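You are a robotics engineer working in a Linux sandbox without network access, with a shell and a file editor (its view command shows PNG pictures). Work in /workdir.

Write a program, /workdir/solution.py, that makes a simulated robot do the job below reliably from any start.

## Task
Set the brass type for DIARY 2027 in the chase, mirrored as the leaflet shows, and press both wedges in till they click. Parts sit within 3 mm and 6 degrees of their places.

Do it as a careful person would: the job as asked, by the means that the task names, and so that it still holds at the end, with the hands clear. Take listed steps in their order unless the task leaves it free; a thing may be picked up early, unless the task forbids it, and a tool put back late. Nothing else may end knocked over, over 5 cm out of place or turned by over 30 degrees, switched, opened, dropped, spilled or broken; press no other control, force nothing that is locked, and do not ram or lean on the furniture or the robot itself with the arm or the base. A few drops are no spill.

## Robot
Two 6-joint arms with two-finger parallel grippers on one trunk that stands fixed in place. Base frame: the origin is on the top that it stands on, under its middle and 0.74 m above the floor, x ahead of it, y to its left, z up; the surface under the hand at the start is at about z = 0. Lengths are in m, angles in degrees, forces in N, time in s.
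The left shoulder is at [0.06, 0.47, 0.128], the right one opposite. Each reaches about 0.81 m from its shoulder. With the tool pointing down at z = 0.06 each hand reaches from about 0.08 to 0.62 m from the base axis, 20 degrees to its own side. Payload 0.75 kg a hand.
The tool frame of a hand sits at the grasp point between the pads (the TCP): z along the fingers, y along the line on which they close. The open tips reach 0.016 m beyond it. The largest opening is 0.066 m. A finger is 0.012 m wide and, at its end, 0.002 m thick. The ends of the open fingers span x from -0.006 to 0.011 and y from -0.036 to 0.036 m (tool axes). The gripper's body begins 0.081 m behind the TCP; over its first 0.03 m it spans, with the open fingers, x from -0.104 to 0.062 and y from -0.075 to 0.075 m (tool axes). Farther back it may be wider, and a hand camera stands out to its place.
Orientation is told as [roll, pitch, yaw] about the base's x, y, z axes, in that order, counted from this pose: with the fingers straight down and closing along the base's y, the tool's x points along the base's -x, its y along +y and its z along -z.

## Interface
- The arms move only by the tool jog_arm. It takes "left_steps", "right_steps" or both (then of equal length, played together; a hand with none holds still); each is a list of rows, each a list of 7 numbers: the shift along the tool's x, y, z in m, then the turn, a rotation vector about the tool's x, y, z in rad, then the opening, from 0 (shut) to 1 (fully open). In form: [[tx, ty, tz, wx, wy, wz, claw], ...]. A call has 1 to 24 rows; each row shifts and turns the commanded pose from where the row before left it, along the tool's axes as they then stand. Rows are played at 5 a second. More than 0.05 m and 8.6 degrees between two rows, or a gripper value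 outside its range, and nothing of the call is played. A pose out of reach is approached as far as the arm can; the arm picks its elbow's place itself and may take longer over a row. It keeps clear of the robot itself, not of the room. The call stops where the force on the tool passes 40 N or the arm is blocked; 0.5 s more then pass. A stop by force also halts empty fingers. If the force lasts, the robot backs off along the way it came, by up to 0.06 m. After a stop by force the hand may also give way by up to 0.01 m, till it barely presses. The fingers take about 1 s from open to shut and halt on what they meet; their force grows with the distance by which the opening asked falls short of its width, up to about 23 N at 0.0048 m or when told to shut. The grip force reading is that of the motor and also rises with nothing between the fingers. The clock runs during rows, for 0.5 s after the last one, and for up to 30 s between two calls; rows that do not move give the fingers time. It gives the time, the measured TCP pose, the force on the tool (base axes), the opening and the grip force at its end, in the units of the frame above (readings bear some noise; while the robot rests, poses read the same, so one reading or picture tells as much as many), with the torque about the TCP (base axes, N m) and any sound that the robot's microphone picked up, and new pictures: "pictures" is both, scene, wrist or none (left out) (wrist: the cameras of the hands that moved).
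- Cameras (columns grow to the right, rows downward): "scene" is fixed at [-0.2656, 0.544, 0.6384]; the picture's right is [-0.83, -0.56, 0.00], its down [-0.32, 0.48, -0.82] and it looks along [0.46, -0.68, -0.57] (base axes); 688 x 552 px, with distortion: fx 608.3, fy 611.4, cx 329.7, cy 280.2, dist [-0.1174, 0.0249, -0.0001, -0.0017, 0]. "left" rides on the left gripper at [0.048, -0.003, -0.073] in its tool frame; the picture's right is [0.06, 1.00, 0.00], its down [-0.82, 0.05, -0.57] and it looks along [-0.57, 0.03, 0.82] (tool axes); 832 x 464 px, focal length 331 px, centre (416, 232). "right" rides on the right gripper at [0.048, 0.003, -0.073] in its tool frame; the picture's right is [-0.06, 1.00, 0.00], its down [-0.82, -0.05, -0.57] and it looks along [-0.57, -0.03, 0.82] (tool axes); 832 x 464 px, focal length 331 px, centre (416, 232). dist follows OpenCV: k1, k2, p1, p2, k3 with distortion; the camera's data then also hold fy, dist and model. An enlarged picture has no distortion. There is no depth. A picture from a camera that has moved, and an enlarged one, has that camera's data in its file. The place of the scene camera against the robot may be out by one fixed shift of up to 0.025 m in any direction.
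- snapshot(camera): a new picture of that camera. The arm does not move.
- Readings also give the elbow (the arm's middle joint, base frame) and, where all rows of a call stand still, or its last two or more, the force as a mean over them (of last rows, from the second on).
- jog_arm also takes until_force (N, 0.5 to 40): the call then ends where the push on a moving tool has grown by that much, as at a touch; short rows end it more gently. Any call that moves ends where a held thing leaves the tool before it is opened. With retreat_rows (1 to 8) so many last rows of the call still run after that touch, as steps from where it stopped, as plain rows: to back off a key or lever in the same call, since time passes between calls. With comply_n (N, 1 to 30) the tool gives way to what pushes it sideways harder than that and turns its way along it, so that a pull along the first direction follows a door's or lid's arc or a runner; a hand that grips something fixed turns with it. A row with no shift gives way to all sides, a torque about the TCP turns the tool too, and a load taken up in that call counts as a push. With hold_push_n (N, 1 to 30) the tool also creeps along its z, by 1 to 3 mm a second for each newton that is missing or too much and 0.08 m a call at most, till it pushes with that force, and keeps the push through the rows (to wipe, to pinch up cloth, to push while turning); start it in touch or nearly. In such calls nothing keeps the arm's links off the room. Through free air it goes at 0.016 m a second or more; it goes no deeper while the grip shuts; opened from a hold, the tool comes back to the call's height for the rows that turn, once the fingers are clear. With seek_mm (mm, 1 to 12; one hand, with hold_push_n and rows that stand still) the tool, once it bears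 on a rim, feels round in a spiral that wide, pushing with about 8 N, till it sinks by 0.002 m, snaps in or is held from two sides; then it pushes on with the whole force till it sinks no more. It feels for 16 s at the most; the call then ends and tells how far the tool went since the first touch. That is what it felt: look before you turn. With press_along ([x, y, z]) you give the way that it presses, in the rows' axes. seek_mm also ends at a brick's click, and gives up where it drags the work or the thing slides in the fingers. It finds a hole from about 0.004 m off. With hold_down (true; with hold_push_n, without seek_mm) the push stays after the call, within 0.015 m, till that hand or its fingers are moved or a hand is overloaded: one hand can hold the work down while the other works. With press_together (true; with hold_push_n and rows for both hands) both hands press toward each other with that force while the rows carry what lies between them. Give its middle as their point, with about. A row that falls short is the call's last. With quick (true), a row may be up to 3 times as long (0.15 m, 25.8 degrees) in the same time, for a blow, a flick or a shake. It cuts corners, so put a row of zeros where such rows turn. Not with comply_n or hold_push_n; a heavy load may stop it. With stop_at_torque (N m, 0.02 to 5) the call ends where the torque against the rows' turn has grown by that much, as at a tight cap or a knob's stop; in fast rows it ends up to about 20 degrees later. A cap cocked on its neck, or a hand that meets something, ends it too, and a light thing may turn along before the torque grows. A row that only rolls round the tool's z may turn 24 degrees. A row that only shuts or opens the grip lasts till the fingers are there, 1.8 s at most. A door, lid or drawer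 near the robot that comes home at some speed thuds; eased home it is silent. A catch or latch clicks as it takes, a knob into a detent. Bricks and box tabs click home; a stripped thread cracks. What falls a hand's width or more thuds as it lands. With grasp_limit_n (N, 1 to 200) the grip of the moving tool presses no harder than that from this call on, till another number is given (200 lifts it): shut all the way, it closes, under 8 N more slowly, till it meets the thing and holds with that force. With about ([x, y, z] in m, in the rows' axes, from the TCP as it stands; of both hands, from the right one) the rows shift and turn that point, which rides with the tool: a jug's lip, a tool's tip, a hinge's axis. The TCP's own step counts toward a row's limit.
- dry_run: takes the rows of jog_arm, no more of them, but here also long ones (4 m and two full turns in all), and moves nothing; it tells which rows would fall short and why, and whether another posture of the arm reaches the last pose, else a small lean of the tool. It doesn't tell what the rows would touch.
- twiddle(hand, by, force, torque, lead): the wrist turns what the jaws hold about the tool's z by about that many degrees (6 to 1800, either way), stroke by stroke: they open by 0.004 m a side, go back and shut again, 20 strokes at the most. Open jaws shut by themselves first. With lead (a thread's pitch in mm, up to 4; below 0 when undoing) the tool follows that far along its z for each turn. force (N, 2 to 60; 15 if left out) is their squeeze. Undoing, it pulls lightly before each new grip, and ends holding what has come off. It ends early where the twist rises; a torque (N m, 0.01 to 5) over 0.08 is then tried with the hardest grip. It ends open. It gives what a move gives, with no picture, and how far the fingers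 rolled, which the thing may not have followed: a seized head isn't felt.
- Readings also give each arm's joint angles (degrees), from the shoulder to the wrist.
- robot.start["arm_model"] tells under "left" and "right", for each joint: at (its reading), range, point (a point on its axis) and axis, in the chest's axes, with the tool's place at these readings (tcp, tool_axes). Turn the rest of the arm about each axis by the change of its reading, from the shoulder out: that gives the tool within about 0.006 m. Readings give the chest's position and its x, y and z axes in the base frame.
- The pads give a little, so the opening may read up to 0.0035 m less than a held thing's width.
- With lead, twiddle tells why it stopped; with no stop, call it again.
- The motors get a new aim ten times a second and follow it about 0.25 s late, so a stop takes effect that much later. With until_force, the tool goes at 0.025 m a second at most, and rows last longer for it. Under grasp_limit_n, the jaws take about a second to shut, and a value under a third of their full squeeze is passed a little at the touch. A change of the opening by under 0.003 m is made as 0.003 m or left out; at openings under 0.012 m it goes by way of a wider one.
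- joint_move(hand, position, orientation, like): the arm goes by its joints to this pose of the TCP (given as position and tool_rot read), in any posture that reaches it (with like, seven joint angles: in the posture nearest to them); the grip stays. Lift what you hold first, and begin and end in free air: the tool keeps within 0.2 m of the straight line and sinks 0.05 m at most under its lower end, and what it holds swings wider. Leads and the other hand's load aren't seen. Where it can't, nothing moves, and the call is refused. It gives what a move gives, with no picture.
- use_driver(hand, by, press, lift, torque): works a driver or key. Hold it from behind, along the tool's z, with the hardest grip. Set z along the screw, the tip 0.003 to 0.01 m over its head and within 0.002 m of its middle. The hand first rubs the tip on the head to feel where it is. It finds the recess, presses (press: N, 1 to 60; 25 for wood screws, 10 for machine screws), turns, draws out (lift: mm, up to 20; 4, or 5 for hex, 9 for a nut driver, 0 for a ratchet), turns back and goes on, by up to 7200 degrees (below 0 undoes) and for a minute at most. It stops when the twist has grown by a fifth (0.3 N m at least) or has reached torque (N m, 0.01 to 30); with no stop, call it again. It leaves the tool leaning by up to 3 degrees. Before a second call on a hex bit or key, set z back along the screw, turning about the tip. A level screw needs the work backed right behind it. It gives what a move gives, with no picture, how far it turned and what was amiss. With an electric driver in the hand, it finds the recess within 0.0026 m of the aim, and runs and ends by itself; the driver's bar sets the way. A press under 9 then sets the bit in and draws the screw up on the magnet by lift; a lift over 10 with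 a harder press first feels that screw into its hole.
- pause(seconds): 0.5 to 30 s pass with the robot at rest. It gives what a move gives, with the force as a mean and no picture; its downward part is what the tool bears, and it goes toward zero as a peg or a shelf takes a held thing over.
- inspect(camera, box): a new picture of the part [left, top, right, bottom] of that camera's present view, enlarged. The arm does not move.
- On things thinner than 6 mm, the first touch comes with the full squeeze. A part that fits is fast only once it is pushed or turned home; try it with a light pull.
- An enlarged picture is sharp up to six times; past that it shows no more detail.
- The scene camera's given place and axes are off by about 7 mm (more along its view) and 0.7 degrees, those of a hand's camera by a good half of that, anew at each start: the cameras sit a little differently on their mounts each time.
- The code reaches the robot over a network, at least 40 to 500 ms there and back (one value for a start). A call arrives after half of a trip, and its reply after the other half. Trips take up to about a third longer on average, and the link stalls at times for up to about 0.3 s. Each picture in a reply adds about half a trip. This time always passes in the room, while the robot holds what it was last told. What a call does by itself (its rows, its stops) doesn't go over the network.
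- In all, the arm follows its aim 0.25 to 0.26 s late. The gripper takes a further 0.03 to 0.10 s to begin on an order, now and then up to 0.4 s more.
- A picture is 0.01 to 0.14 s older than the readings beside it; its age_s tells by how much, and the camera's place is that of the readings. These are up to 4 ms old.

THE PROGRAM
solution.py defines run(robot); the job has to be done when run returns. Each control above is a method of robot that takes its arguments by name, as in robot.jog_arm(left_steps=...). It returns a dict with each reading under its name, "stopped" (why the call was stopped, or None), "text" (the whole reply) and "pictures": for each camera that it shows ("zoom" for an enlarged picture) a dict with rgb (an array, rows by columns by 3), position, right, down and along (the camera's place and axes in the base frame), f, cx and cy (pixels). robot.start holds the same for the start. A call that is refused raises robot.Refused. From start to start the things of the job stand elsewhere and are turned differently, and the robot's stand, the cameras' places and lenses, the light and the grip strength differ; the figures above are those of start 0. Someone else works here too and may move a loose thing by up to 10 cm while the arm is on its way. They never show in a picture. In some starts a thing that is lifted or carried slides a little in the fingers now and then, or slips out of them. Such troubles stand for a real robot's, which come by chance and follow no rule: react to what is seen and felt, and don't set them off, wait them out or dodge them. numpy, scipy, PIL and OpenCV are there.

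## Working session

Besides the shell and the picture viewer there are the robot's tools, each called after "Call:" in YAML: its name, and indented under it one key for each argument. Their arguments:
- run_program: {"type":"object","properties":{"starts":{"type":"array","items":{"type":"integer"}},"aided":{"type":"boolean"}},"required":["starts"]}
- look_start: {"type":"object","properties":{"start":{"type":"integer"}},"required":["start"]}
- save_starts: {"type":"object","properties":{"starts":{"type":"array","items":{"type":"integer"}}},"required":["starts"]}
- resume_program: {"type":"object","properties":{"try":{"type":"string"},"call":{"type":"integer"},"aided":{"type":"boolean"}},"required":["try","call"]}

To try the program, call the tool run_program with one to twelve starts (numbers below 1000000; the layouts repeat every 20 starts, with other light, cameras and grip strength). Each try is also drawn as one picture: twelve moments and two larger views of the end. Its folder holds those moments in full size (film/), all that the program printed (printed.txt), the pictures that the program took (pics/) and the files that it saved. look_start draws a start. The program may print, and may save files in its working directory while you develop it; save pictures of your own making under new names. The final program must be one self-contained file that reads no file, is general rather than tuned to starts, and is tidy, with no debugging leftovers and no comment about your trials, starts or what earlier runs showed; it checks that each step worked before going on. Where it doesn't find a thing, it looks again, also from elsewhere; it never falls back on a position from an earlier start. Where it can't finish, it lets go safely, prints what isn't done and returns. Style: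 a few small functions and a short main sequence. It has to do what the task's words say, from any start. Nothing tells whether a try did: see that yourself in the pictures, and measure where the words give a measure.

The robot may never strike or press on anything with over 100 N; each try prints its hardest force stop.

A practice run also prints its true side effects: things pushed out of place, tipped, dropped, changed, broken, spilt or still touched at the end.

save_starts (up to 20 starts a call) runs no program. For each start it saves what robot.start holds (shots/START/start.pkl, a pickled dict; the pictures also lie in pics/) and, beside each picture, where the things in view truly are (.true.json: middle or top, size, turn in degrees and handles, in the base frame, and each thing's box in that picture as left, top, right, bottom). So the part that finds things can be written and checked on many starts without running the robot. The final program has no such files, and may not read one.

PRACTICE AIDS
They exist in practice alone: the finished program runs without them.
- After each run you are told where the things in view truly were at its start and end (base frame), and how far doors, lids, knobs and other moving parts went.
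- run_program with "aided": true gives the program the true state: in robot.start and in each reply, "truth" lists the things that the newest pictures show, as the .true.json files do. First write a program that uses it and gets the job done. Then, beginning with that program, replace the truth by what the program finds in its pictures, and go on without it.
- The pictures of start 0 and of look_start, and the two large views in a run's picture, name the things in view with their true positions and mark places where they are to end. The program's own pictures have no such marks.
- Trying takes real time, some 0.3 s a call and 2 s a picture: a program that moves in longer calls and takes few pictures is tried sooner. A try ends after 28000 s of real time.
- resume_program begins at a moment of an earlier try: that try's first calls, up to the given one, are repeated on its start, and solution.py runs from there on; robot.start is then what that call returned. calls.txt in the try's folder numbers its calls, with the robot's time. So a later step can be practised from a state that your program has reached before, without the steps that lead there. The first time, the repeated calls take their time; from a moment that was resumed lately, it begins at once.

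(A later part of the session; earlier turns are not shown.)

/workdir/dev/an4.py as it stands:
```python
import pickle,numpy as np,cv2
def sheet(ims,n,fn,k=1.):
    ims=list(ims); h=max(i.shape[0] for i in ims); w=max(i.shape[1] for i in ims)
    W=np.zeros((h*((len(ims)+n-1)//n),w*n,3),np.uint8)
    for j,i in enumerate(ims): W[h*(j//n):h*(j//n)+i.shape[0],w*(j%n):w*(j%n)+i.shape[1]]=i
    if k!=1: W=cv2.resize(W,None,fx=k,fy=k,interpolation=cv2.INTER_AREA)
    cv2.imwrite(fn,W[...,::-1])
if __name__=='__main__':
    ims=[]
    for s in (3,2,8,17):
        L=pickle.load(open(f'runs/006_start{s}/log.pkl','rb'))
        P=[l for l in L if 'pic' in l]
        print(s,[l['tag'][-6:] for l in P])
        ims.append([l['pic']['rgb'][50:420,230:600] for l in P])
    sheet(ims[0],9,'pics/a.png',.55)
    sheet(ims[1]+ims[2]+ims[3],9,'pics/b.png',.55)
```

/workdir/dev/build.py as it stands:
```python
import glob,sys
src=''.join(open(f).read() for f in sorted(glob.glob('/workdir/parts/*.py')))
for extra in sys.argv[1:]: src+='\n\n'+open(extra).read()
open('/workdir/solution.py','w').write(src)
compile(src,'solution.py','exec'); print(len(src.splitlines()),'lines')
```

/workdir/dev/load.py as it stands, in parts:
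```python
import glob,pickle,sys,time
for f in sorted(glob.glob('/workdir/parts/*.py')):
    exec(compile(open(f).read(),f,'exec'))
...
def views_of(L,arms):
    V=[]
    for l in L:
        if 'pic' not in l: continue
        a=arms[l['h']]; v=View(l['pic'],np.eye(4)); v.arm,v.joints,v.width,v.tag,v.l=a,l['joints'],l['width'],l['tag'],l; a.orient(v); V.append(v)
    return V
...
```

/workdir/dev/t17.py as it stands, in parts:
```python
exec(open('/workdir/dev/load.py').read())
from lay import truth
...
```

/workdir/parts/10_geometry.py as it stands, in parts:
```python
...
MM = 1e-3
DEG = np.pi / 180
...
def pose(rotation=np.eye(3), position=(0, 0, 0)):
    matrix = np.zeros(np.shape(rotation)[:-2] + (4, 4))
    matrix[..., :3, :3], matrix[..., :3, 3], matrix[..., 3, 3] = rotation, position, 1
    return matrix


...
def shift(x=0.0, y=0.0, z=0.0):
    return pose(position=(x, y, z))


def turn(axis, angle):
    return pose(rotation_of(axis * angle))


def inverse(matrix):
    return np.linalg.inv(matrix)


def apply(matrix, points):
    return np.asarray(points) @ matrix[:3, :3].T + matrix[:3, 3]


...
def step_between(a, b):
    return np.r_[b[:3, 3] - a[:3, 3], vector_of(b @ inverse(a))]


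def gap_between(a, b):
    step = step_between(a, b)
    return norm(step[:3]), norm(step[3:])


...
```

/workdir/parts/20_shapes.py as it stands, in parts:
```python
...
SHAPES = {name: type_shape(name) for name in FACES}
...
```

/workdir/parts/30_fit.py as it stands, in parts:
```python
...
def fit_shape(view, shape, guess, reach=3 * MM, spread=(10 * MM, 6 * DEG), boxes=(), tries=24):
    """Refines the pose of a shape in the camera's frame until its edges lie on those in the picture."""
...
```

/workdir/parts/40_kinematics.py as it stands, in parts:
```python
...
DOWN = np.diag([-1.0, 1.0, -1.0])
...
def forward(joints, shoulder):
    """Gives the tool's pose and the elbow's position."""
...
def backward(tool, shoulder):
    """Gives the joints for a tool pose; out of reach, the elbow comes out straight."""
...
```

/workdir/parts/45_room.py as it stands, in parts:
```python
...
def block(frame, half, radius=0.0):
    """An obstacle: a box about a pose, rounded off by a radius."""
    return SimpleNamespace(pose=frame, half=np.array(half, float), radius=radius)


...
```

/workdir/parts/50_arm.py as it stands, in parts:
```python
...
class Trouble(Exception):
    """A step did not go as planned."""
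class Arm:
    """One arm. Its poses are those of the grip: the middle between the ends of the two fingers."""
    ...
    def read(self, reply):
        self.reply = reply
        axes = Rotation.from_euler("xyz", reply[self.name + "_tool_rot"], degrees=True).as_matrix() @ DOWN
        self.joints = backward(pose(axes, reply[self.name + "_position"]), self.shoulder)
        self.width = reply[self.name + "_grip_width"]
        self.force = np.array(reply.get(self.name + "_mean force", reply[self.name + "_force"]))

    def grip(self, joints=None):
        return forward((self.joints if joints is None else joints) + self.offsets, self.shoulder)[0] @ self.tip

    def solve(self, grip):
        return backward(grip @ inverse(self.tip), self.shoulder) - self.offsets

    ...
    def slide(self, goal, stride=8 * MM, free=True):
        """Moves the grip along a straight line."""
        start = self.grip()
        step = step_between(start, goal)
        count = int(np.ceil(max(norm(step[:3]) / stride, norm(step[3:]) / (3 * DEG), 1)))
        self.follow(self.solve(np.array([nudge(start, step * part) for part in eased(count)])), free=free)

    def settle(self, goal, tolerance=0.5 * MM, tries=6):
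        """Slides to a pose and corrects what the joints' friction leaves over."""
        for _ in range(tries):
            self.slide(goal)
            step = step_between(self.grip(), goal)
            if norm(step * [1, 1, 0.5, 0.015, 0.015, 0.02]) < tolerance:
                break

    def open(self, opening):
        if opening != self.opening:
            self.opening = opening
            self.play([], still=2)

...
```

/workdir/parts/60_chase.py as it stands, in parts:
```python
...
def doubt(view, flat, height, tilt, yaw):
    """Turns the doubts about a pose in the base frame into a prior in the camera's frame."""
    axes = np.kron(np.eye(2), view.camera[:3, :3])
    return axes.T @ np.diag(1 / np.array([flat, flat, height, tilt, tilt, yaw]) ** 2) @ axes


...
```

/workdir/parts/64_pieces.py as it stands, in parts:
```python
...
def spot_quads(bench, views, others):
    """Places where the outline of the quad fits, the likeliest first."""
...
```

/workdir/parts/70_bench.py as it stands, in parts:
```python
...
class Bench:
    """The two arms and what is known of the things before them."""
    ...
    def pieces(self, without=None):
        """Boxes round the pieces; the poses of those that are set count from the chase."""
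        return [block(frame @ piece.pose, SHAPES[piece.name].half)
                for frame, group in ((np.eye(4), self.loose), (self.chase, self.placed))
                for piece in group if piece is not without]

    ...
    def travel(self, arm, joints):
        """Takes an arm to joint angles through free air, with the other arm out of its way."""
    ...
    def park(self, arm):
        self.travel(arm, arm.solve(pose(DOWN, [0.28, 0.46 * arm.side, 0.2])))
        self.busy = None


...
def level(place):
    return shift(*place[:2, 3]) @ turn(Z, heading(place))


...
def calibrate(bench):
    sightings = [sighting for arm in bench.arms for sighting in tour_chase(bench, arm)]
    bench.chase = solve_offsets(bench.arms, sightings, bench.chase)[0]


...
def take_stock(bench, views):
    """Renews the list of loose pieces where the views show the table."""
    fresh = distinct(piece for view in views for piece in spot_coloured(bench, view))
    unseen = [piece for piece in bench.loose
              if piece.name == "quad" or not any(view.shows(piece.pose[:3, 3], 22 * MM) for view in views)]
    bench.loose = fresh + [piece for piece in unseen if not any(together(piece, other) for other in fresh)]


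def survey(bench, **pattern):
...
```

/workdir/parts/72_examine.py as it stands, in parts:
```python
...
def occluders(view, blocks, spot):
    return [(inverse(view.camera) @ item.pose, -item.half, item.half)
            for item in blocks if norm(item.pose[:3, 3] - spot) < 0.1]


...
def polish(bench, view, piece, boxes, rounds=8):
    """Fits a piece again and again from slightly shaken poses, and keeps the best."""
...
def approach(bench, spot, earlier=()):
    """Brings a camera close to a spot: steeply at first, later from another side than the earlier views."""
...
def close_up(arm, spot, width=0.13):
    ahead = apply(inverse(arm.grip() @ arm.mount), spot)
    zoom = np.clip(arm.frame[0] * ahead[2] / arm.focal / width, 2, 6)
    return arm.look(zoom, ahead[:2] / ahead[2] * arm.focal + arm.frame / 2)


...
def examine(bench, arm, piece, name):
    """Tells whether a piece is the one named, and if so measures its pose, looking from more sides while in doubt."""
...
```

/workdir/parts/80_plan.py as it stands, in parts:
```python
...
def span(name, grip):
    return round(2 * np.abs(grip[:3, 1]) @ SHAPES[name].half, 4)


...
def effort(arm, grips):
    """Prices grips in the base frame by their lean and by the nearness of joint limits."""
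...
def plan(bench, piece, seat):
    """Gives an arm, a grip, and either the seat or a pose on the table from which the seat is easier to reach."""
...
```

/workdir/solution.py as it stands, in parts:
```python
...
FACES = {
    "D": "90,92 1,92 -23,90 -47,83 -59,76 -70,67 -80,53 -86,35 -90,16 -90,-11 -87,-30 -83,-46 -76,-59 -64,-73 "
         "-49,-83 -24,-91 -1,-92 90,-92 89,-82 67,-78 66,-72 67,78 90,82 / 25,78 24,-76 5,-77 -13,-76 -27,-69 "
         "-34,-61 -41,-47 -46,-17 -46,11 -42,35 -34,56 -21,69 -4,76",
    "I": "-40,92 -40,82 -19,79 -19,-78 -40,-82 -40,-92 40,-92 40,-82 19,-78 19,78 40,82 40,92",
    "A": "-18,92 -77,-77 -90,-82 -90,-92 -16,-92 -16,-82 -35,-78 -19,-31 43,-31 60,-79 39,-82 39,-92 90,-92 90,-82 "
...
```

```bash
cd /workdir && cat > parts/85_handle.py <<'EOF'


# ---------------------------------------------------------------- taking and setting pieces

SLOT_END, SLOT_FLOOR, RIM = 54.5 * MM, 8 * MM, 20 * MM
AHEAD = (416, 135)


def see_held(arm, view):
    """Measures how the held piece sits between the fingers."""
    axes = np.kron(np.eye(2), arm.mount[:3, :3])
    prior = axes.T @ np.diag(1 / np.array([3 * MM, 0.6 * MM, 3 * MM, 1.5 * DEG, 8 * DEG, 1.5 * DEG]) ** 2) @ axes
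    guess = inverse(arm.mount) @ arm.in_hand
    fit = max((fit_shape(view, SHAPES[arm.held.name], guess, reach, prior, tries=100) for reach in (2 * MM, 7 * MM)),
              key=lambda fit: fit.score)
    note("   held", view.number, round(fit.score, 2), round(fit.seen), np.round(step_between(arm.in_hand, arm.mount @ fit.pose) * U, 1), arm.width)
    if fit.score < 0.22:
        raise Trouble(f"the {arm.held.name} is not seen between the fingers")
    arm.in_hand = arm.mount @ fit.pose


def see_chase(bench, arm, view, doubt_flat):
    """Measures where the chase lies, from close by."""
    blocks = bench.pieces() + ([block(arm.grip() @ arm.in_hand, SHAPES[arm.held.name].half)] if arm.held else [])
    fit = fit_shape(view, SHAPES["chase"], inverse(view.camera) @ level(bench.chase), 2 * doubt_flat + MM,
                    doubt(view, doubt_flat, 0.8 * MM, 0.3 * DEG, doubt_flat / 0.07),
                    occluders(view, blocks, bench.chase[:3, 3]), 80)
    note("   chase", view.number, round(fit.score, 2), round(fit.seen), np.round(step_between(bench.chase, view.camera @ fit.pose) * U, 2))
    if fit.score < 0.22:
        raise Trouble("the chase is not where it was")
    bench.chase = view.camera @ fit.pose


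def pick(bench, arm, piece, grip):
    width = span(piece.name, grip)
    arm.open(width + 13 * MM)
    bench.travel(arm, arm.solve(piece.pose @ grip @ shift(z=-HOVER)))
    view = close_up(arm, piece.pose[:3, 3])
    found = polish(bench, view, piece, occluders(view, bench.pieces(piece), piece.pose[:3, 3]))
    note("   hover", view.number, round(found.merit, 2), np.round(step_between(piece.pose, found.pose) * U, 1))
    if found.merit < 0.27 or gap_between(piece.pose, found.pose)[1] > 12 * DEG:
        raise Trouble(f"the {piece.name} does not lie as it did")
    piece.pose = found.pose
    arm.settle(piece.pose @ grip @ shift(z=-18 * MM), 1 * MM)
    arm.settle(piece.pose @ grip, 0.6 * MM)
    in_hand = inverse(arm.grip()) @ piece.pose
    arm.open(0)
    note("   gripped", arm.width, np.round(step_between(inverse(grip), in_hand) * U, 1))
    if abs(arm.width - width + MM) > 3.5 * MM:
        raise Trouble(f"the fingers did not close on the {piece.name}")
    arm.held, arm.in_hand = piece, pose(inverse(grip)[:3, :3], in_hand[:3, 3] * [1, 0, 1])
    bench.loose = [other for other in bench.loose if other is not piece]
    arm.slide(shift(z=HOVER) @ arm.grip())
    see_held(arm, arm.look(2, AHEAD))


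def let_go(arm):
    """Opens the fingers and backs off; gives the piece, with the pose in which it was left."""
    piece, piece.pose = arm.held, arm.grip() @ arm.in_hand
    arm.held = None
    arm.open(span(piece.name, inverse(arm.in_hand)) + 13 * MM)
    arm.slide(arm.grip() @ shift(z=-HOVER))
    return piece


def put_down(bench, arm, place):
    bench.travel(arm, arm.solve(shift(z=HOVER) @ place @ inverse(arm.in_hand)))
    see_held(arm, arm.look(2, AHEAD))
    for height, tolerance in ((12 * MM, 1 * MM), (2.5 * MM, 0.5 * MM)):
        arm.settle(shift(z=height) @ place @ inverse(arm.in_hand), tolerance)
    arm.slide(shift(z=-2.7 * MM) @ arm.grip(), free=False)
    bench.loose.append(let_go(arm))


def insert(bench, arm, seat):
    """Lines the held piece up with its slot by sight, lowers it, and slides it against its neighbour."""
    wedge = arm.held.name == "wedge"
    gap = 0 if wedge else 1.8 * MM

    def goal(height):
        return bench.chase @ shift(-gap, 0, height) @ seat @ inverse(arm.in_hand)

    def sight(zoom, doubt_flat):
        view = arm.look(zoom, AHEAD)
        see_held(arm, view)
        see_chase(bench, arm, view, doubt_flat)
        error = step_between(seat, inverse(bench.chase) @ arm.grip() @ arm.in_hand)
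        note("   error", np.round(error * U, 2), arm.force)
        return error

    bench.travel(arm, arm.solve(goal(50 * MM)))
    sight(1.6, 3 * MM)
    arm.settle(goal(27 * MM), 0.6 * MM)
    sight(2, 1 * MM)
    arm.settle(goal(19 * MM), 0.4 * MM)
    for _ in range(5):
        arm.settle(goal(14 * MM), 0.2 * MM)
        error = sight(2, 0.7 * MM)
        if np.all(np.abs(error + [gap, 0, -14 * MM, 0, 0, 0]) < [0.7 * MM, 0.35 * MM, 1.2 * MM, DEG, 1.5 * DEG, 0.8 * DEG]):
            break
    start = arm.grip()
    for height in (9 * MM, 5 * MM) if wedge else (9 * MM, 5 * MM, 1 * MM):
        arm.slide(shift(z=height - error[2]) @ start, 3 * MM, free=False)
        note("   down", np.round((arm.grip()[:3, 3] - start[:3, 3]) @ bench.chase[:3, :3] * 1e3, 2), arm.force)
    error = sight(2, 0.7 * MM)
    if not wedge:
        arm.slide(shift(*bench.chase[:3, :3] @ [-error[0] + 0.3 * MM, 0, 0]) @ arm.grip(), 1 * MM, free=False)
        sight(2, 0.7 * MM)
    piece = let_go(arm)
    piece.pose = inverse(bench.chase) @ piece.pose
    bench.placed.append(piece)
    check(bench, arm, piece)
    note("   placed", piece.name, round(piece.merit, 2), np.round(step_between(seat, piece.pose) * U, 1))


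def check(bench, arm, piece):
    view = arm.look(1.8, AHEAD)
    see_chase(bench, arm, view, 2 * MM)
    fit = fit_shape(view, SHAPES[piece.name], inverse(view.camera) @ bench.chase @ piece.pose, 6 * MM,
                    doubt(view, 3 * MM, 4 * MM, 4 * DEG, 4 * DEG),
                    occluders(view, bench.pieces(piece) + [block(bench.chase @ shift(z=10 * MM), [70 * MM, 48 * MM, 9.5 * MM])], bench.chase[:3, 3]), 100)
    piece.pose, piece.merit = inverse(bench.chase) @ view.camera @ fit.pose, fit.score


def press(bench, wedge):
    top = shift(*apply(bench.chase @ wedge.pose, 13 * MM * Z))
    grips = np.array([top @ turn(Z, yaw * DEG) @ turn(X, a * DEG) @ turn(Y, b * DEG) @ pose(DOWN)
                      for yaw in range(0, 360, 15) for a in (-8, 0, 8) for b in (-8, 0, 8)])
    options = sorted((cost, side, k) for side, arm in enumerate(bench.arms) for k, cost in enumerate(effort(arm, grips)))
    _, side, k = options[0]
    arm, axes = bench.arms[side], grips[k, :3, :3]
    arm.open(0)
    bench.travel(arm, arm.solve(grips[k] @ shift(z=-HOVER)))
    check(bench, arm, wedge)
    note("   before press", round(wedge.merit, 2), show(wedge.pose))
    goal = pose(axes, apply(bench.chase @ wedge.pose, 13 * MM * Z))
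    arm.settle(shift(z=15 * MM) @ goal, 0.6 * MM)
    arm.settle(shift(z=3 * MM) @ goal, 0.4 * MM)
    start, command, rest = arm.grip(), forward(arm.command, arm.shoulder)[0], arm.force
    for step in range(1, 16):
        arm.play([backward(shift(z=-3 * MM * step) @ command, arm.shoulder)], still=2)
        note("   press", step, np.round(step_between(start, arm.grip()) * U, 1), np.round(arm.force - rest, 1), repr(arm.reply["text"][-300:]) if "click" in arm.reply["text"] else "")
        if "click" in arm.reply["text"] or norm(arm.force) > 33:
            break
    arm.play(np.linspace(arm.command, backward(shift(z=10 * MM) @ command, arm.shoulder), 6))
    arm.slide(goal @ shift(z=-HOVER))
    check(bench, arm, wedge)
    note("   after press", round(wedge.merit, 2), show(wedge.pose))
EOF
cat > parts/90_main.py <<'EOF'


# ---------------------------------------------------------------- the job

LINES = {23 * MM: ("D", "I", "A", "R", "Y"), -23 * MM: ("2", "0", "2", "7", "quad")}


def next_seat(bench, name, line):
    """The pose in the chase that follows the pieces already set in a line."""
    end = min([SLOT_END] + [piece.pose[0, 3] - SHAPES[piece.name].half[0]
                            for piece in bench.placed if piece.pose[1, 3] * line > 0])
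    half = SHAPES[name].half
    return shift((end - SLOT_END) / 2 if name == "wedge" else end - half[0], line, SLOT_FLOOR + half[2])


def candidates(bench, name):
    named = [piece for piece in bench.loose if piece.name == name]
    return (sorted(named, key=lambda piece: norm(piece.pose[:3, 3] - bench.chase[:3, 3]) - piece.merit)
            + [piece for piece in bench.loose if piece.name == "brass" and name in FACES])


def find(bench, name):
    """Gives a loose piece of this name, just examined; looks round again for one that is not where it was."""
    searches = [dict(across=(0.27,)), dict(distance=0.33, across=(0.12, 0.42))]
    while True:
        for piece in candidates(bench, name)[:1]:
            spot = piece.pose[:3, 3]
            arm = approach(bench, spot)
            take_stock(bench, [arm.look(1.6)])
            for piece in candidates(bench, name):
                if norm(piece.pose[:3, 3] - spot) < 20 * MM:
                    if examine(bench, arm, piece, name):
                        return piece
                    bench.loose = [other for other in bench.loose if other is not piece]
        if not candidates(bench, name):
            if not searches:
                raise Trouble(f"the {name} can't be found")
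            views = survey(bench, **searches.pop(0))
            if name == "quad":
                bench.loose += spot_quads(bench, views, bench.loose)[:3]


def set_piece(bench, name, line):
    for _ in range(6):
        try:
            piece = find(bench, name)
            move = plan(bench, piece, next_seat(bench, name, line))
            note(name, move.arm.name, show(piece.pose), "stop" if move.seat is None else "seat", np.round((piece.pose @ move.grip)[:3, 2], 2), round(move.arm.reply["time_s"]))
            pick(bench, move.arm, piece, move.grip)
            if move.seat is None:
                put_down(bench, move.arm, move.stop)
            else:
                return insert(bench, move.arm, move.seat)
        except Trouble as trouble:
            note("TROUBLE", trouble)
            print(trouble)
            if any(arm.held for arm in bench.arms):
                raise
            arm = bench.busy
            arm.open(max(arm.opening, 40 * MM))
    raise Trouble(f"the {name} could not be set")


def run(robot):
    bench = Bench(robot)
    try:
        bench.park(bench.arms[1])
        calibrate(bench)
        views = survey(bench)
        bench.loose += spot_quads(bench, views, bench.loose)[:1]
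        for line, names in LINES.items():
            for name in names:
                set_piece(bench, name, line)
        for line in LINES:
            set_piece(bench, "wedge", line)
            press(bench, bench.placed[-1])
        bench.park(bench.busy)
    except Trouble as trouble:
        print("Not finished:", trouble)
    finally:
        dump(chase=bench.chase, trays=bench.trays, leaflet=bench.leaflet, placed=[(p.name, p.pose) for p in bench.placed])
EOF
cat > dev/logging.inc <<'EOF'
import pickle,time,traceback,sys
LOG=[]; MOVES=[]; TAG=['']; NOTES=open('notes.txt','w')
np.set_printoptions(suppress=True,linewidth=200)
U=np.repeat([1e3,1/DEG],3)
def show(T): return np.round(np.r_[T[:3,3]*1e3,Rotation.from_matrix(T[:3,:3]).as_euler('xyz',degrees=True)],1)
import warnings; warnings.filterwarnings('ignore',message='Gimbal')
def note(*a): print(*a,file=NOTES,flush=True)
BENCH=[]
_init=Bench.__init__
def init(self,robot): _init(self,robot); BENCH.append(self)
Bench.__init__=init
def chain():
    f=sys._getframe(2); out=[]
    while f and f.f_code.co_name!='run': out.append(f.f_code.co_name); f=f.f_back
    return out
_look=Arm.look
def look(self,*a,**k):
    v=_look(self,*a,**k); v.number=len(LOG); b=BENCH[0]; c=chain()
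    LOG.append(dict(tag='survey' if 'survey_views' in c else 'tour' if 'tour_chase' in c else c[0],chain=c,h=self.name,pic=dict(rgb=cv2.imencode('.jpg',v.rgb,[1,95,cv2.IMWRITE_JPEG_SAMPLING_FACTOR,cv2.IMWRITE_JPEG_SAMPLING_FACTOR_444])[1],f=v.f,cx=v.centre[0]+.5,cy=v.centre[1]+.5),joints=v.joints,width=v.width,mount=self.mount,offsets=self.offsets.copy(),tip=self.tip,time=self.reply['time_s'],
        chase=b.chase,held=self.held and self.held.name,in_hand=getattr(self,'in_hand',None),placed=[(p.name,p.pose) for p in b.placed],loose=[(p.name,p.pose) for p in b.loose]))
    return v
Arm.look=look
_play=Arm.play
def play(self,*a,**k):
    try: return _play(self,*a,**k)
    finally:
        r=self.reply
        MOVES.append(dict(h=self.name,chain=chain(),command=self.command.copy(),joints=self.joints.copy(),grip=self.grip(),force=self.force,torque=r[self.name+'_ft_torque'],width=self.width,gf=r[self.name+'_grasp_force'],time=r['time_s'],stopped=r['stopped'],lag=self.lag.copy(),pic=len(LOG),extra={k:v for k,v in r.items() if not k.startswith(('left','right','chest','pictures','text','time','stopped'))}))
        odd=[l for l in r['text'].splitlines() if not l.startswith(('left','right','chest','time'))]
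        if odd and odd!=getattr(self,'odd',None): note('   TEXT',round(r['time_s']),odd)
        self.odd=odd
Arm.play=play
def dump(**k):
    with open('log.pkl','wb') as f: pickle.dump(LOG+[dict(tag='end',moves=MOVES,**k)],f)
EOF
python - <<'EOF'
p='/workdir/dev/load.py'; s=open(p).read()
s=s.replace("for f in sorted(glob.glob('/workdir/parts/*.py')):","import warnings; warnings.filterwarnings('ignore',message='Gimbal')\nfor f in sorted(glob.glob('/workdir/parts/*.py')):")
s=s.replace("v.l=a,l['joints'],l['width'],l['tag'],l;","v.l=a,l['joints'],l['width'],l['tag'],l; v.number=len(V);")
open(p,'w').write(s)
EOF
python dev/build.py dev/logging.inc
```

```text
1489 lines
```

Call:
run_program:
  starts: [0,9,18]

```text
start 0: the program ran to its end; ended at 1299 s after 711 calls; force stops 0; side effects: chase wedge is still touched; picture: runs/011_start0/film.png
truly, at the start (base frame, m): type chase middle [0.165, 0.041, 0.01], turned 154.0 degrees; type letter d middle [0.142, 0.193, 0.012], turned 141.0 degrees; type letter i middle [0.241, 0.145, 0.012], turned -159.0 degrees; type letter a middle [0.406, 0.082, 0.012], turned 103.0 degrees; type letter r middle [0.32, 0.261, 0.02], turned -29.0 degrees; type letter y middle [0.293, 0.15, 0.012], turned 55.0 degrees; type figure two middle [0.151, -0.158, 0.012], turned -175.0 degrees; type figure nought middle [0.288, 0.029, 0.012], turned 162.0 degrees; type figure two middle [0.15, -0.094, 0.012], turned -176.0 degrees; type figure seven middle [0.094, -0.215, 0.012], turned -7.0 degrees; blank quad middle [0.35, -0.024, 0.01], turned -87.0 degrees; locking wedge middle [0.343, 0.109, 0.007], turned -22.0 degrees; locking wedge middle [0.43, -0.147, 0.007], turned 10.0 degrees; leaflet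 middle [0.579, 0.023, 0.133], turned -84.0 degrees; type figure six middle [0.287, -0.116, 0.02], turned -90.0 degrees; type letter e middle [0.37, 0.303, 0.02], turned -82.0 degrees
truly, at the end (base frame, m): type chase middle [0.165, 0.041, 0.01], turned 154.0 degrees; type letter d middle [0.115, 0.04, 0.022], turned 154.0 degrees; type letter i middle [0.129, 0.033, 0.022], turned -26.0 degrees; type letter a middle [0.144, 0.026, 0.022], turned 154.0 degrees; type letter r middle [0.163, 0.017, 0.022], turned 154.0 degrees; type letter y middle [0.181, 0.008, 0.022], turned 154.0 degrees; type figure two middle [0.168, 0.066, 0.022], turned 154.0 degrees; type figure nought middle [0.152, 0.073, 0.022], turned -26.0 degrees; type figure two middle [0.135, 0.081, 0.022], turned 154.0 degrees; type figure seven middle [0.183, 0.058, 0.022], turned 154.0 degrees; blank quad middle [0.202, 0.049, 0.02], turned 154.0 degrees; locking wedge middle [0.197, 0.0, 0.071], turned 153.0 degrees; locking wedge middle [0.43, -0.147, 0.007], turned 10.0 degrees; type figure six middle [0.287, -0.116, 0.02], turned -90.0 degrees; figure galley middle [0.325, -0.18, 0.007], turned -90.0 degrees; type letter e middle [0.37, 0.303, 0.02], turned -82.0 degrees
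the chase is not where it was
Not finished: the chase is not where it was

start 9: the program ran to its end; ended at 1426 s after 846 calls; force stops 0; side effects: none; picture: runs/011_start9/film.png
truly, at the start (base frame, m): type chase middle [0.26, -0.035, 0.01], turned -90.0 degrees; type letter d middle [0.275, 0.13, 0.02], turned 93.0 degrees; type letter i middle [0.199, -0.14, 0.012], turned 62.0 degrees; type letter a middle [0.207, 0.263, 0.012], turned -179.0 degrees; type letter r middle [0.137, 0.01, 0.012], turned 164.0 degrees; type letter y middle [0.346, 0.239, 0.02], turned -50.0 degrees; type figure two middle [0.143, -0.346, 0.012], turned 63.0 degrees; type figure nought middle [0.384, -0.088, 0.012], turned -14.0 degrees; type figure two middle [0.436, -0.07, 0.012], turned 50.0 degrees; type figure seven middle [0.361, 0.002, 0.012], turned -40.0 degrees; blank quad middle [0.457, -0.37, 0.01], turned 114.0 degrees; locking wedge middle [0.439, 0.13, 0.007], turned 3.0 degrees; locking wedge middle [0.434, -0.199, 0.007], turned 155.0 degrees; figure galley middle [0.325, -0.28, 0.007], turned -90.0 degrees; type figure six middle [0.287, -0.216, 0.02], turned -90.0 degrees; type letter e middle [0.353, 0.183, 0.02], turned -89.0 degrees
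truly, at the end (base frame, m): type chase middle [0.26, -0.035, 0.01], turned -90.0 degrees; type letter d middle [0.283, -0.079, 0.022], turned -90.0 degrees; type letter i middle [0.283, -0.063, 0.022], turned 90.0 degrees; type letter a middle [0.283, -0.047, 0.022], turned -90.0 degrees; type letter r middle [0.283, -0.026, 0.022], turned -90.0 degrees; type letter y middle [0.283, -0.006, 0.022], turned -90.0 degrees; type figure two middle [0.237, -0.046, 0.022], turned -90.0 degrees; type figure nought middle [0.237, -0.063, 0.022], turned -90.0 degrees; type figure two middle [0.237, -0.081, 0.022], turned -90.0 degrees; type figure seven middle [0.237, -0.028, 0.022], turned -90.0 degrees; blank quad middle [0.237, -0.008, 0.02], turned -91.0 degrees; locking wedge middle [0.237, 0.012, 0.024], turned 91.0 degrees; locking wedge middle [0.283, 0.012, 0.024], turned -88.0 degrees; type letter p middle [0.287, 0.291, 0.02], turned -87.0 degrees; figure galley middle [0.325, -0.28, 0.007], turned -90.0 degrees; type figure six middle [0.287, -0.216, 0.02], turned -90.0 degrees

start 18: the program ran to its end; ended at 1272 s after 855 calls; force stops 0; side effects: chase wedge is still touched; chase wedge does not stay where it was left; picture: runs/011_start18/film.png
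truly, at the start (base frame, m): type chase middle [0.255, 0.013, 0.01], turned 90.0 degrees; type letter d middle [0.405, 0.383, 0.012], turned 177.0 degrees; type letter i middle [0.469, 0.228, 0.012], turned -121.0 degrees; type letter a middle [0.423, 0.166, 0.012], turned 148.0 degrees; type letter r middle [0.21, 0.266, 0.02], turned 101.0 degrees; type letter y middle [0.339, 0.111, 0.012], turned 60.0 degrees; type figure two middle [0.44, 0.046, 0.012], turned -74.0 degrees; type figure nought middle [0.207, -0.316, 0.012], turned -114.0 degrees; type figure two middle [0.36, 0.031, 0.012], turned 174.0 degrees; type figure seven middle [0.289, -0.154, 0.016], turned 60.0 degrees; blank quad middle [0.375, -0.228, 0.018], turned 154.0 degrees; locking wedge middle [0.531, 0.332, 0.007], turned 89.0 degrees; locking wedge middle [0.233, -0.138, 0.007], turned 95.0 degrees; type figure six middle [0.342, -0.188, 0.02], turned -86.0 degrees; type letter e middle [0.312, 0.257, 0.02], turned -95.0 degrees; figure galley middle [0.384, -0.25, 0.007], turned -86.0 degrees
truly, at the end (base frame, m): type chase middle [0.255, 0.013, 0.01], turned 90.0 degrees; type letter d middle [0.232, 0.057, 0.022], turned 90.0 degrees; type letter i middle [0.232, 0.041, 0.022], turned 90.0 degrees; type letter a middle [0.232, 0.025, 0.022], turned 90.0 degrees; type letter r middle [0.233, 0.004, 0.022], turned 90.0 degrees; type letter y middle [0.232, -0.016, 0.022], turned 90.0 degrees; type figure two middle [0.278, 0.023, 0.022], turned 90.0 degrees; type figure two middle [0.278, 0.059, 0.022], turned 90.0 degrees; type figure seven middle [0.279, 0.005, 0.022], turned 91.0 degrees; blank quad middle [0.278, -0.017, 0.02], turned 91.0 degrees; locking wedge middle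 [0.277, -0.036, 0.072], turned 90.0 degrees; locking wedge middle [0.233, -0.034, 0.023], turned -89.0 degrees; type figure six middle [0.342, -0.188, 0.02], turned -86.0 degrees; figure galley middle [0.384, -0.25, 0.007], turned -86.0 degrees; type letter e middle [0.312, 0.257, 0.02], turned -95.0 degrees; letter galley middle [0.287, 0.286, 0.007], turned -96.0 degrees
the chase is not where it was
Not finished: the chase is not where it was
```

```bash
cd /workdir; grep -n -A200 '^wedge' runs/011_start9/notes.txt | cut -c1-220 | head -130
```

```text
300:wedge right [ 438.6 -195.8    6.1 -147.1   89.9 -171.9] stop [-0. -0. -1.] 1092
301-   hover 144 0.53 [ 0.4 -0.7  0.4  0.  -0.   0. ]
302-   gripped 0.0239 [-0.1  0.4  0.5  0.  -0.   0.1]
303-   held 145 0.51 51 [-0.1 -0.1 -1.5  0.1  1.5 -0. ] 0.0239
304-   held 146 0.53 50 [ 0.  -0.  -0.   0.1  0.3  0.1] 0.0239
305-   examine wedge 148 [22.4 12.7  9.4  8.   7. ] [0.55 0.43 0.36 0.33 0.34] [100.  -35.2   6.1  -3.7  89.8 -34.2]
306:wedge right [100.  -35.2   6.1  -3.7  89.8 -34.2] seat [-0.66  0.39 -0.65] 1141
307-   hover 149 0.69 [-1.5  1.2  1.4  0.6  0.2 -0.2]
308-   gripped 0.0239 [ 0.5  0.5 -0.7 -0.1  0.1 -0. ]
309-   held 150 0.68 34 [ 0.8 -0.1 -0.   0.4  0.9  0.3] 0.0239
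310-   held 151 0.6 35 [-0.4  0.1  0.5  0.2 -1.  -0.1] 0.0239
311-   chase 151 0.44 33 [ 0.69 -0.62 -0.07  0.04  0.19  0.04]
312-   error [ 0.29  0.19 48.81 -0.04 -1.26  0.08] [-0.9 -2.1  0.2]
313-   held 152 0.64 34 [ 0.  -0.1 -0.2 -0.  -0.   0.1] 0.0239
314-   chase 152 0.43 26 [ 0.22 -0.02  0.26  0.05  0.01 -0.03]
315-   error [-0.02 -0.47 27.04  0.15 -0.46  0.17] [0.5 1.2 1.5]
316-   held 153 0.66 34 [-0.   0.   0.  -0.1  0.  -0.1] 0.0239
317-   chase 153 0.42 29 [ 0.03 -0.13  0.08  0.02  0.02 -0.05]
318-   error [-0.57  1.02 15.15  0.46 -0.01 -0.01] [-0.8 -2.3 -0.1]
319-   held 154 0.64 34 [ 0.  -0.  -0.1 -0.1  0.  -0. ] 0.0239
320-   chase 154 0.46 29 [-0.02 -0.06  0.2   0.03 -0.01  0.13]
321-   error [ 0.31 -0.37 14.03  0.44 -0.01  0.29] [-1.6 -0.8  1. ]
322-   held 155 0.65 34 [-0.1  0.1  0.2 -0.3 -0.  -0.2] 0.0239
323-   chase 155 0.47 29 [ 0.06 -0.12 -0.17 -0.03  0.01 -0.09]
324-   error [-0.47  0.15 13.14  0.25 -0.08  0.05] [-1.5  0.2 -2.2]
325-   down [ 0.56 -0.64 -3.91] [1.4 0.3 1.3]
326-   down [ 0.25 -0.14 -6.75] [0.3 1.2 1.4]
327-   held 156 0.6 34 [ 0.1 -0.1 -0.6  0.  -0.7 -0. ] 0.0239
328-   chase 156 0.41 31 [-0.28 -0.17  0.45  0.07  0.02  0.1 ]
329-   error [-0.07  0.26  6.4   0.2  -0.98  0.01] [0.3 1.2 1.4]
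330-   chase 157 0.44 64 [-0.24  0.72 -0.99 -0.17 -0.03  0.08]
331-   placed wedge 0.74 [ 1.2 -0.   3.3  0.  -1.4  1. ]
332-   chase 158 0.39 68 [-0.22 -0.5   0.33  0.02 -0.11  0.24]
333-   before press 0.62 [ -46.9   23.    24.    -0.3    1.4 -178.9]
334-   press 1 [ 0.2 -0.1  0.4 -0.1 -0.1  0. ] [ 1.2 -0.9  1.4] 
335-   press 2 [ 1.1 -1.6  0.4 -0.5 -0.3  0.1] [ 1.8 -2.1  2. ] 
336-   press 3 [ 1.8 -2.6  0.3 -0.8 -0.5  0.1] [ 1.9 -2.4  2. ] 
337-   press 4 [ 2.3 -2.7 -0.5 -1.  -0.6  0.1] [ 2.3 -2.4  7.3] 
338-   press 5 [ 2.7 -2.9 -0.6 -1.2 -0.8  0.1] [ 1.7 -1.3 10.1] 
339-   press 6 [ 3.9 -3.1 -0.8 -1.4 -0.9  0.1] [ 1.6 -0.6 11.2] 
340-   press 7 [ 4.2 -3.6 -0.8 -1.7 -1.   0.2] [ 1.2 -0.1 12.8] 
341-   press 8 [ 4.5 -4.  -0.7 -1.9 -1.2  0.2] [ 0.3  0.9 15.4] 
342-   press 9 [ 4.5 -4.  -0.7 -2.2 -1.3  0.2] [-0.1  1.  16.7] 
343-   press 10 [ 4.9 -5.  -0.9 -2.4 -1.4  0.2] [ 0.5  2.1 17.9] 
344-   press 11 [ 5.3 -5.5 -0.8 -2.8 -1.5  0.2] [ 0.2  2.7 20.1] 
345-   press 12 [ 5.8 -6.7 -1.1 -3.2 -1.7  0.3] [-0.5  4.  20.6] 
346-   press 13 [ 5.9 -6.6 -1.1 -3.4 -1.9  0.3] [-0.8  3.3 24.2] 
347-   press 14 [ 6.3 -7.3 -1.2 -3.7 -2.   0.3] [-0.8  4.6 26.9] 
348-   press 15 [ 7.1 -8.2 -1.  -3.9 -2.1  0.3] [-1.1  5.4 25.8] 
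349-   chase 159 0.38 67 [-0.25  0.07  0.04 -0.   -0.02 -0.04]
350-   after press 0.62 [ -46.7   23.    24.3   -1.3    1.6 -179. ]
351-   examine wedge 161 [19.8 11.1  9.8  7.6  6.6] [0.46 0.35 0.41 0.33 0.31] [ 441.6  132.9    7.7 -129.6   89.6   53.8]
352:wedge left [ 441.6  132.9    7.7 -129.6   89.6   53.8] seat [ 0.71  0.05 -0.7 ] 1290
353-   hover 162 0.62 [ 1.  -0.6  1.2 -0.3 -0.4 -0.1]
354-   gripped 0.0239 [ 0.7  0.4  0.6 -0.3  0.1  0.1]
355-   held 163 0.64 35 [-1.5  0.1 -0.6 -0.   0.3 -0.1] 0.0239
356-   held 164 0.63 35 [-0.3 -0.1  0.6  0.1 -0.6 -0.1] 0.0239
357-   chase 164 0.42 91 [ 0.1   0.51 -0.15  0.31 -0.15 -0.32]
358-   error [ 0.15  0.27 48.26 -0.01  0.34  0.46] [ 0.2 -0.4  1.8]
359-   held 165 0.65 35 [ 0.  -0.  -0.1 -0.1  0.  -0. ] 0.0239
360-   chase 165 0.41 55 [-0.01 -0.29 -0.05 -0.17  0.11  0.  ]
361-   error [ 0.04 -0.47 27.72 -0.11  0.31  0.19] [1.1 0.6 1.5]
362-   held 166 0.61 35 [ 0.1  0.1 -0.1  0.   0.1 -0.1] 0.0239
363-   chase 166 0.45 46 [ 0.24  0.09  0.23 -0.04 -0.06 -0.05]
364-   error [ 0.53  0.61 13.98  0.12 -0.15  0.16] [-0.6  1.1  0.4]
365-   held 167 0.61 35 [-0.  -0.   0.1 -0.  -0.  -0. ] 0.0239
366-   chase 167 0.42 45 [-0.3   0.08 -0.32 -0.04  0.06 -0.09]
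367-   error [-0.09 -0.49 14.18  0.26  0.09 -0.38] [-0.4  0.2 -2.3]
368-   held 168 0.63 35 [ 0.   0.  -0.  -0.1 -0.  -0.1] 0.0239
369-   chase 168 0.43 45 [ 0.12  0.39 -0.31  0.02  0.03  0.15]
370-   error [ 0.2  -0.13 14.49 -0.09  0.13 -0.22] [-1.5  1.9  1.4]
371-   down [ 1.26  1.12 -3.21] [-0.4 -0.2  0.3]
372-   down [ 1.52  0.42 -7.92] [ 1.1 -0.6  1.2]
373-   held 169 0.5 35 [ 0.1 -0.  -0.6  0.4 -0.8  0.2] 0.0239
374-   chase 169 0.41 30 [ 0.26 -0.59  0.49 -0.01  0.02  0.11]
375-   error [ 0.79  0.14  6.59  0.31  0.46 -0.14] [ 1.1 -0.6  1.2]
376-   chase 170 0.44 80 [ 0.04  0.17 -0.04 -0.02 -0.17 -0.11]
377-   placed wedge 0.63 [ 0.5  0.1  3.   0.4  1.6 -0.2]
378-   chase 171 0.39 56 [-0.2  -0.62  0.39 -0.02 -0.07  0.05]
379-   before press 0.63 [-47.6 -22.7  22.4  -0.3  -0.1  -0.1]
380-   press 1 [ 0.6 -1.6  0.3 -0.4 -0.1  0. ] [0.3 0.3 1.2] 
381-   press 2 [ 1.  -3.3  0.2 -0.9 -0.3  0. ] [ 0.9 -1.4  2. ] 
382-   press 3 [ 1.3 -3.3 -0.8 -1.  -0.4  0. ] [ 1.6 -1.6  5.4] 
383-   press 4 [ 2.  -3.9 -0.6 -1.2 -0.6 -0.1] [1.1 0.3 8.3] 
384-   press 5 [ 2.3 -4.2 -0.8 -1.5 -0.7 -0.1] [0.7 0.8 9.4] 
385-   press 6 [ 2.9 -4.7 -0.9 -1.8 -0.9 -0.1] [ 0.8  0.9 11.1] 
386-   press 7 [ 3.2 -5.7 -1.1 -2.1 -1.  -0.1] [ 0.7  1.9 13.5] 
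387-   press 8 [ 3.5 -6.1 -1.1 -2.4 -1.2 -0.1] [ 0.5  2.4 15.1] 
388-   press 9 [ 4.1 -6.9 -1.2 -2.7 -1.3 -0.1] [ 0.2  2.8 15.5] 
389-   press 10 [ 4.5 -7.7 -1.2 -3.  -1.4 -0. ] [ 0.1  3.7 19. ] 
390-   press 11 [ 4.6 -7.9 -1.1 -3.2 -1.5 -0. ] [-0.3  3.4 20.2] 
391-   press 12 [ 5.2 -9.  -1.2 -3.7 -1.7 -0. ] [-0.1  4.3 22.7] 
392-   press 13 [ 5.3 -9.9 -1.3 -4.  -1.8 -0. ] [-0.6  4.9 22.2] 
393-   press 14 [  5.8 -10.9  -1.6  -4.3  -1.9  -0. ] [-0.9  5.1 27.2] 
394-   press 15 [  6.3 -11.7  -1.6  -4.6  -2.1   0. ] [-0.3  5.3 29.5] 
395-   chase 172 0.33 57 [-0.51  0.01  0.1  -0.03  0.02 -0.04]
396-   after press 0.61 [-47.6 -23.   22.4  -0.5  -0.4   0.9]
```

View /workdir/runs/011_start9/film.png

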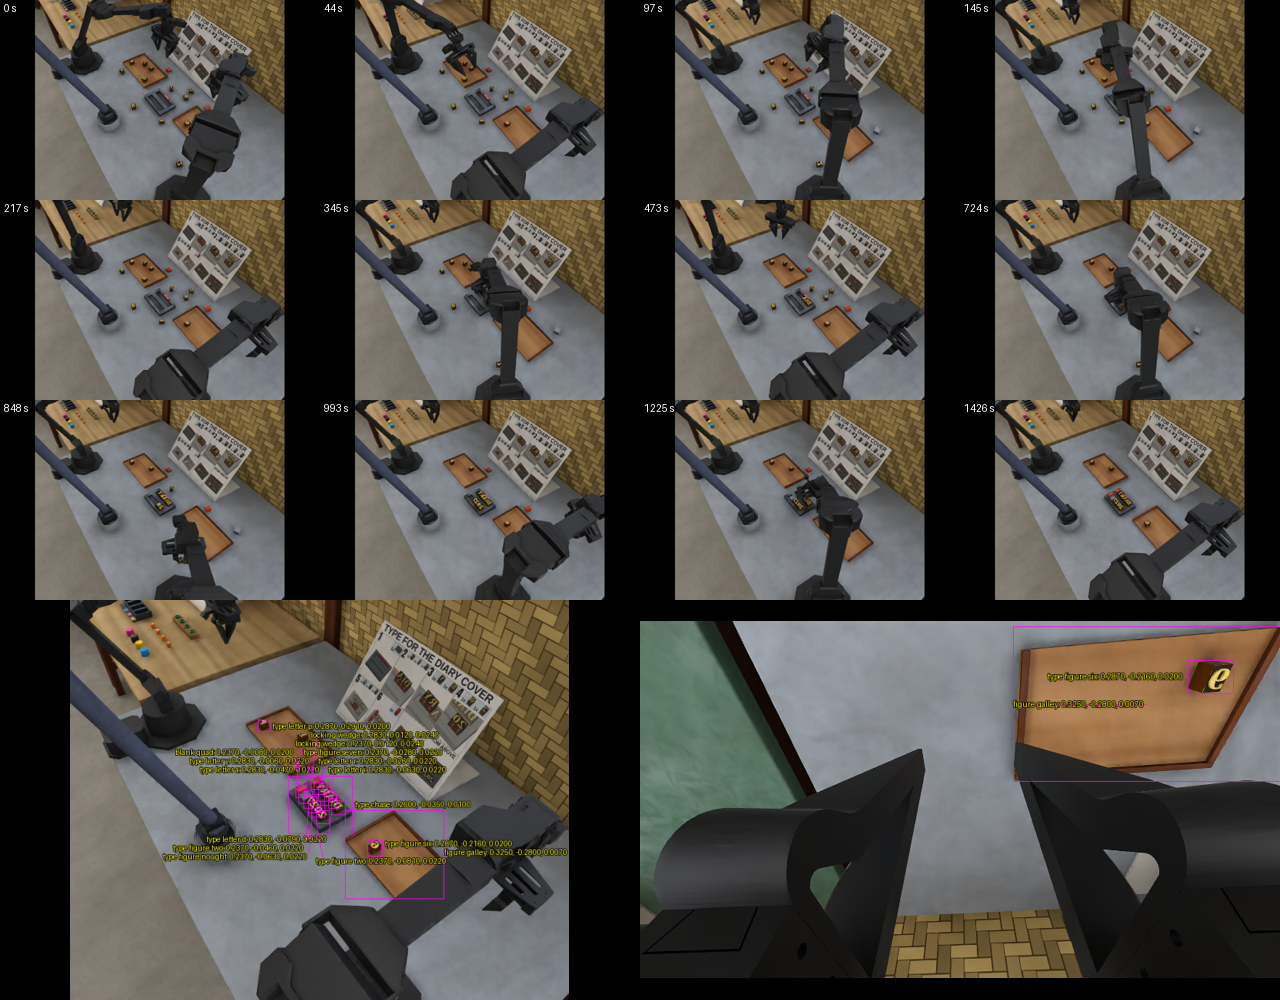

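```bash
cd /workdir; grep -n -A200 '^wedge' runs/011_start18/notes.txt | grep -v -E ' held | chase 1[0-9]* 0.[3-9]' | cut -c1-260 | head -70; grep TEXT runs/011_start*/notes.txt | cut -c1-250 | sort | uniq | head -20; tail -12 runs/011_start0/notes.txt
```

```text
325:wedge right [ 234.7 -137.1    6.8 -141.3   90.   133.7] seat [-0.06  0.64 -0.77] 1078
326-   hover 153 0.58 [ 0.8 -0.6 -0.1 -0.1 -0.2 -0. ]
327-   gripped 0.0238 [ 0.5  2.2 -1.1 -0.4 -0.  -0.6]
331-   error [-1.69  0.56 50.46  0.45 -0.58 -0.06] [-1.2 -4.1  0.4]
334-   error [ 0.02 -0.52 27.45 -0.32  0.45  0.56] [ 2.4  2.8 -1.4]
337-   error [ 0.4  -0.52 15.58 -0.28 -0.82 -0.29] [-0.6 -0.5  1.9]
340-   error [ 1.57 -0.18 15.55 -0.19 -0.58  0.  ] [-1.4 -3.3  0.4]
343-   error [ 1.53 -0.12 14.95  0.1  -0.56  0.29] [ 1.4  2.5 -2.7]
346-   error [ 1.05 -0.27 17.62 -0.42 -0.65 -0.19] [ 1.7  2.9 -1.8]
349-   error [ 0.01  0.17 13.55 -0.24 -0.3  -0.15] [ 1.4  3.5 -2.7]
350-   down [-0.07 -0.3  -2.76] [0.5 1.2 1.8]
351-   down [ 0.31 -0.85 -7.9 ] [-1.2 -2.3  2.4]
354-   error [-1.08 -0.34  4.51 -0.25  7.86 -0.54] [-1.2 -2.3  2.4]
356-   placed wedge 0.46 [ 0.8 -0.2  4.2  0.3 10.   0.8]
358-   before press 0.63 [-47.7  22.5  22.8   0.7   0.4  -0.6]
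359-   press 1 [ 0.5  1.2  0.   0.3 -0.2 -0. ] [1.  2.7 3.5] 
360-   press 2 [ 0.7  1.6 -0.   0.4 -0.2 -0. ] [0.7 0.8 8.5] 
361-   press 3 [ 1.3  1.7 -0.3  0.5 -0.3 -0. ] [ 0.7 -1.1 11.6] 
362-   TEXT 1204 ['heard: snap']
363-   press 4 [ 1.6  2.6 -0.8  0.7 -0.4 -0. ] [-0.4 -3.5 14.8] 
364-   press 5 [ 2.2  3.7 -1.5  1.  -0.6 -0. ] [-0.3 -0.8 20.4] 
365-   press 6 [ 2.3  3.8 -1.5  1.3 -0.6 -0. ] [-0.9 -3.1 23.1] 
366-   press 7 [ 2.4  3.9 -1.5  1.3 -0.6 -0. ] [-2.1 -6.4 26.5] 
367-   press 8 [ 2.6  4.  -1.5  1.3 -0.7 -0.1] [-3.8 -9.4 31.5] 
369-   after press 0.71 [-47.5  22.9  22.    0.8  -1.1   0.1]
370-   examine wedge 167 [24.9 11.1  9.2  8.3  4.8] [0.49 0.39 0.3  0.33 0.28] [534.2 333.7   7.5 151.9  89.8  60. ]
371:wedge left [534.2 333.7   7.5 151.9  89.8  60. ] seat [ 0.02  0.71 -0.71] 1231
372-   hover 168 0.64 [ 0.7  1.   1.6 -0.4  0.2  0.3]
373-   gripped 0.0238 [ 0.8  0.9  0.6 -0.4 -0.3  0.2]
376-   chase 170 0.0 0 [ 0.    0.   -0.42  0.01  0.12 -0.  ]
377-TROUBLE the chase is not where it was
runs/011_start18/notes.txt:   TEXT 1204 ['heard: snap']
   hover 147 0.53 [ 0.4  0.1  0.3 -0.2 -0.6  0.1]
   gripped 0.0251 [ 0.3  0.   0.1 -0.2  0.1  0.1]
   held 148 0.44 62 [-0.4  0.1  0.1  0.3 -1.   0. ] 0.0251
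   held 149 0.38 62 [-0.1  0.   0.3 -0.   0.5 -0.2] 0.0251
   examine wedge 151 [20.3 11.4 10.7  9.4  7.9] [0.47 0.35 0.42 0.33 0.3 ] [374.3 264.8  14.2 166.2  89.9  16. ]
wedge left [374.3 264.8  14.2 166.2  89.9  16. ] seat [ 0.61  0.35 -0.71] 1268
   hover 152 0.56 [ 0.7  0.1  0.5 -0.1 -0.1 -0.1]
   gripped 0.0241 [-0.4 -0.   0.4  0.3 -0.2 -0. ]
   held 153 0.5 51 [ 0.5  0.1 -0.3 -0.8 -0.6 -0.4] 0.0241
   held 154 0.56 51 [ 0.1  0.  -0.2  0.2  0.6  0.2] 0.0241
   chase 154 0.2 31 [-1.1  -0.14 -0.21 -0.01 -0.19  0.09]
TROUBLE the chase is not where it was
```

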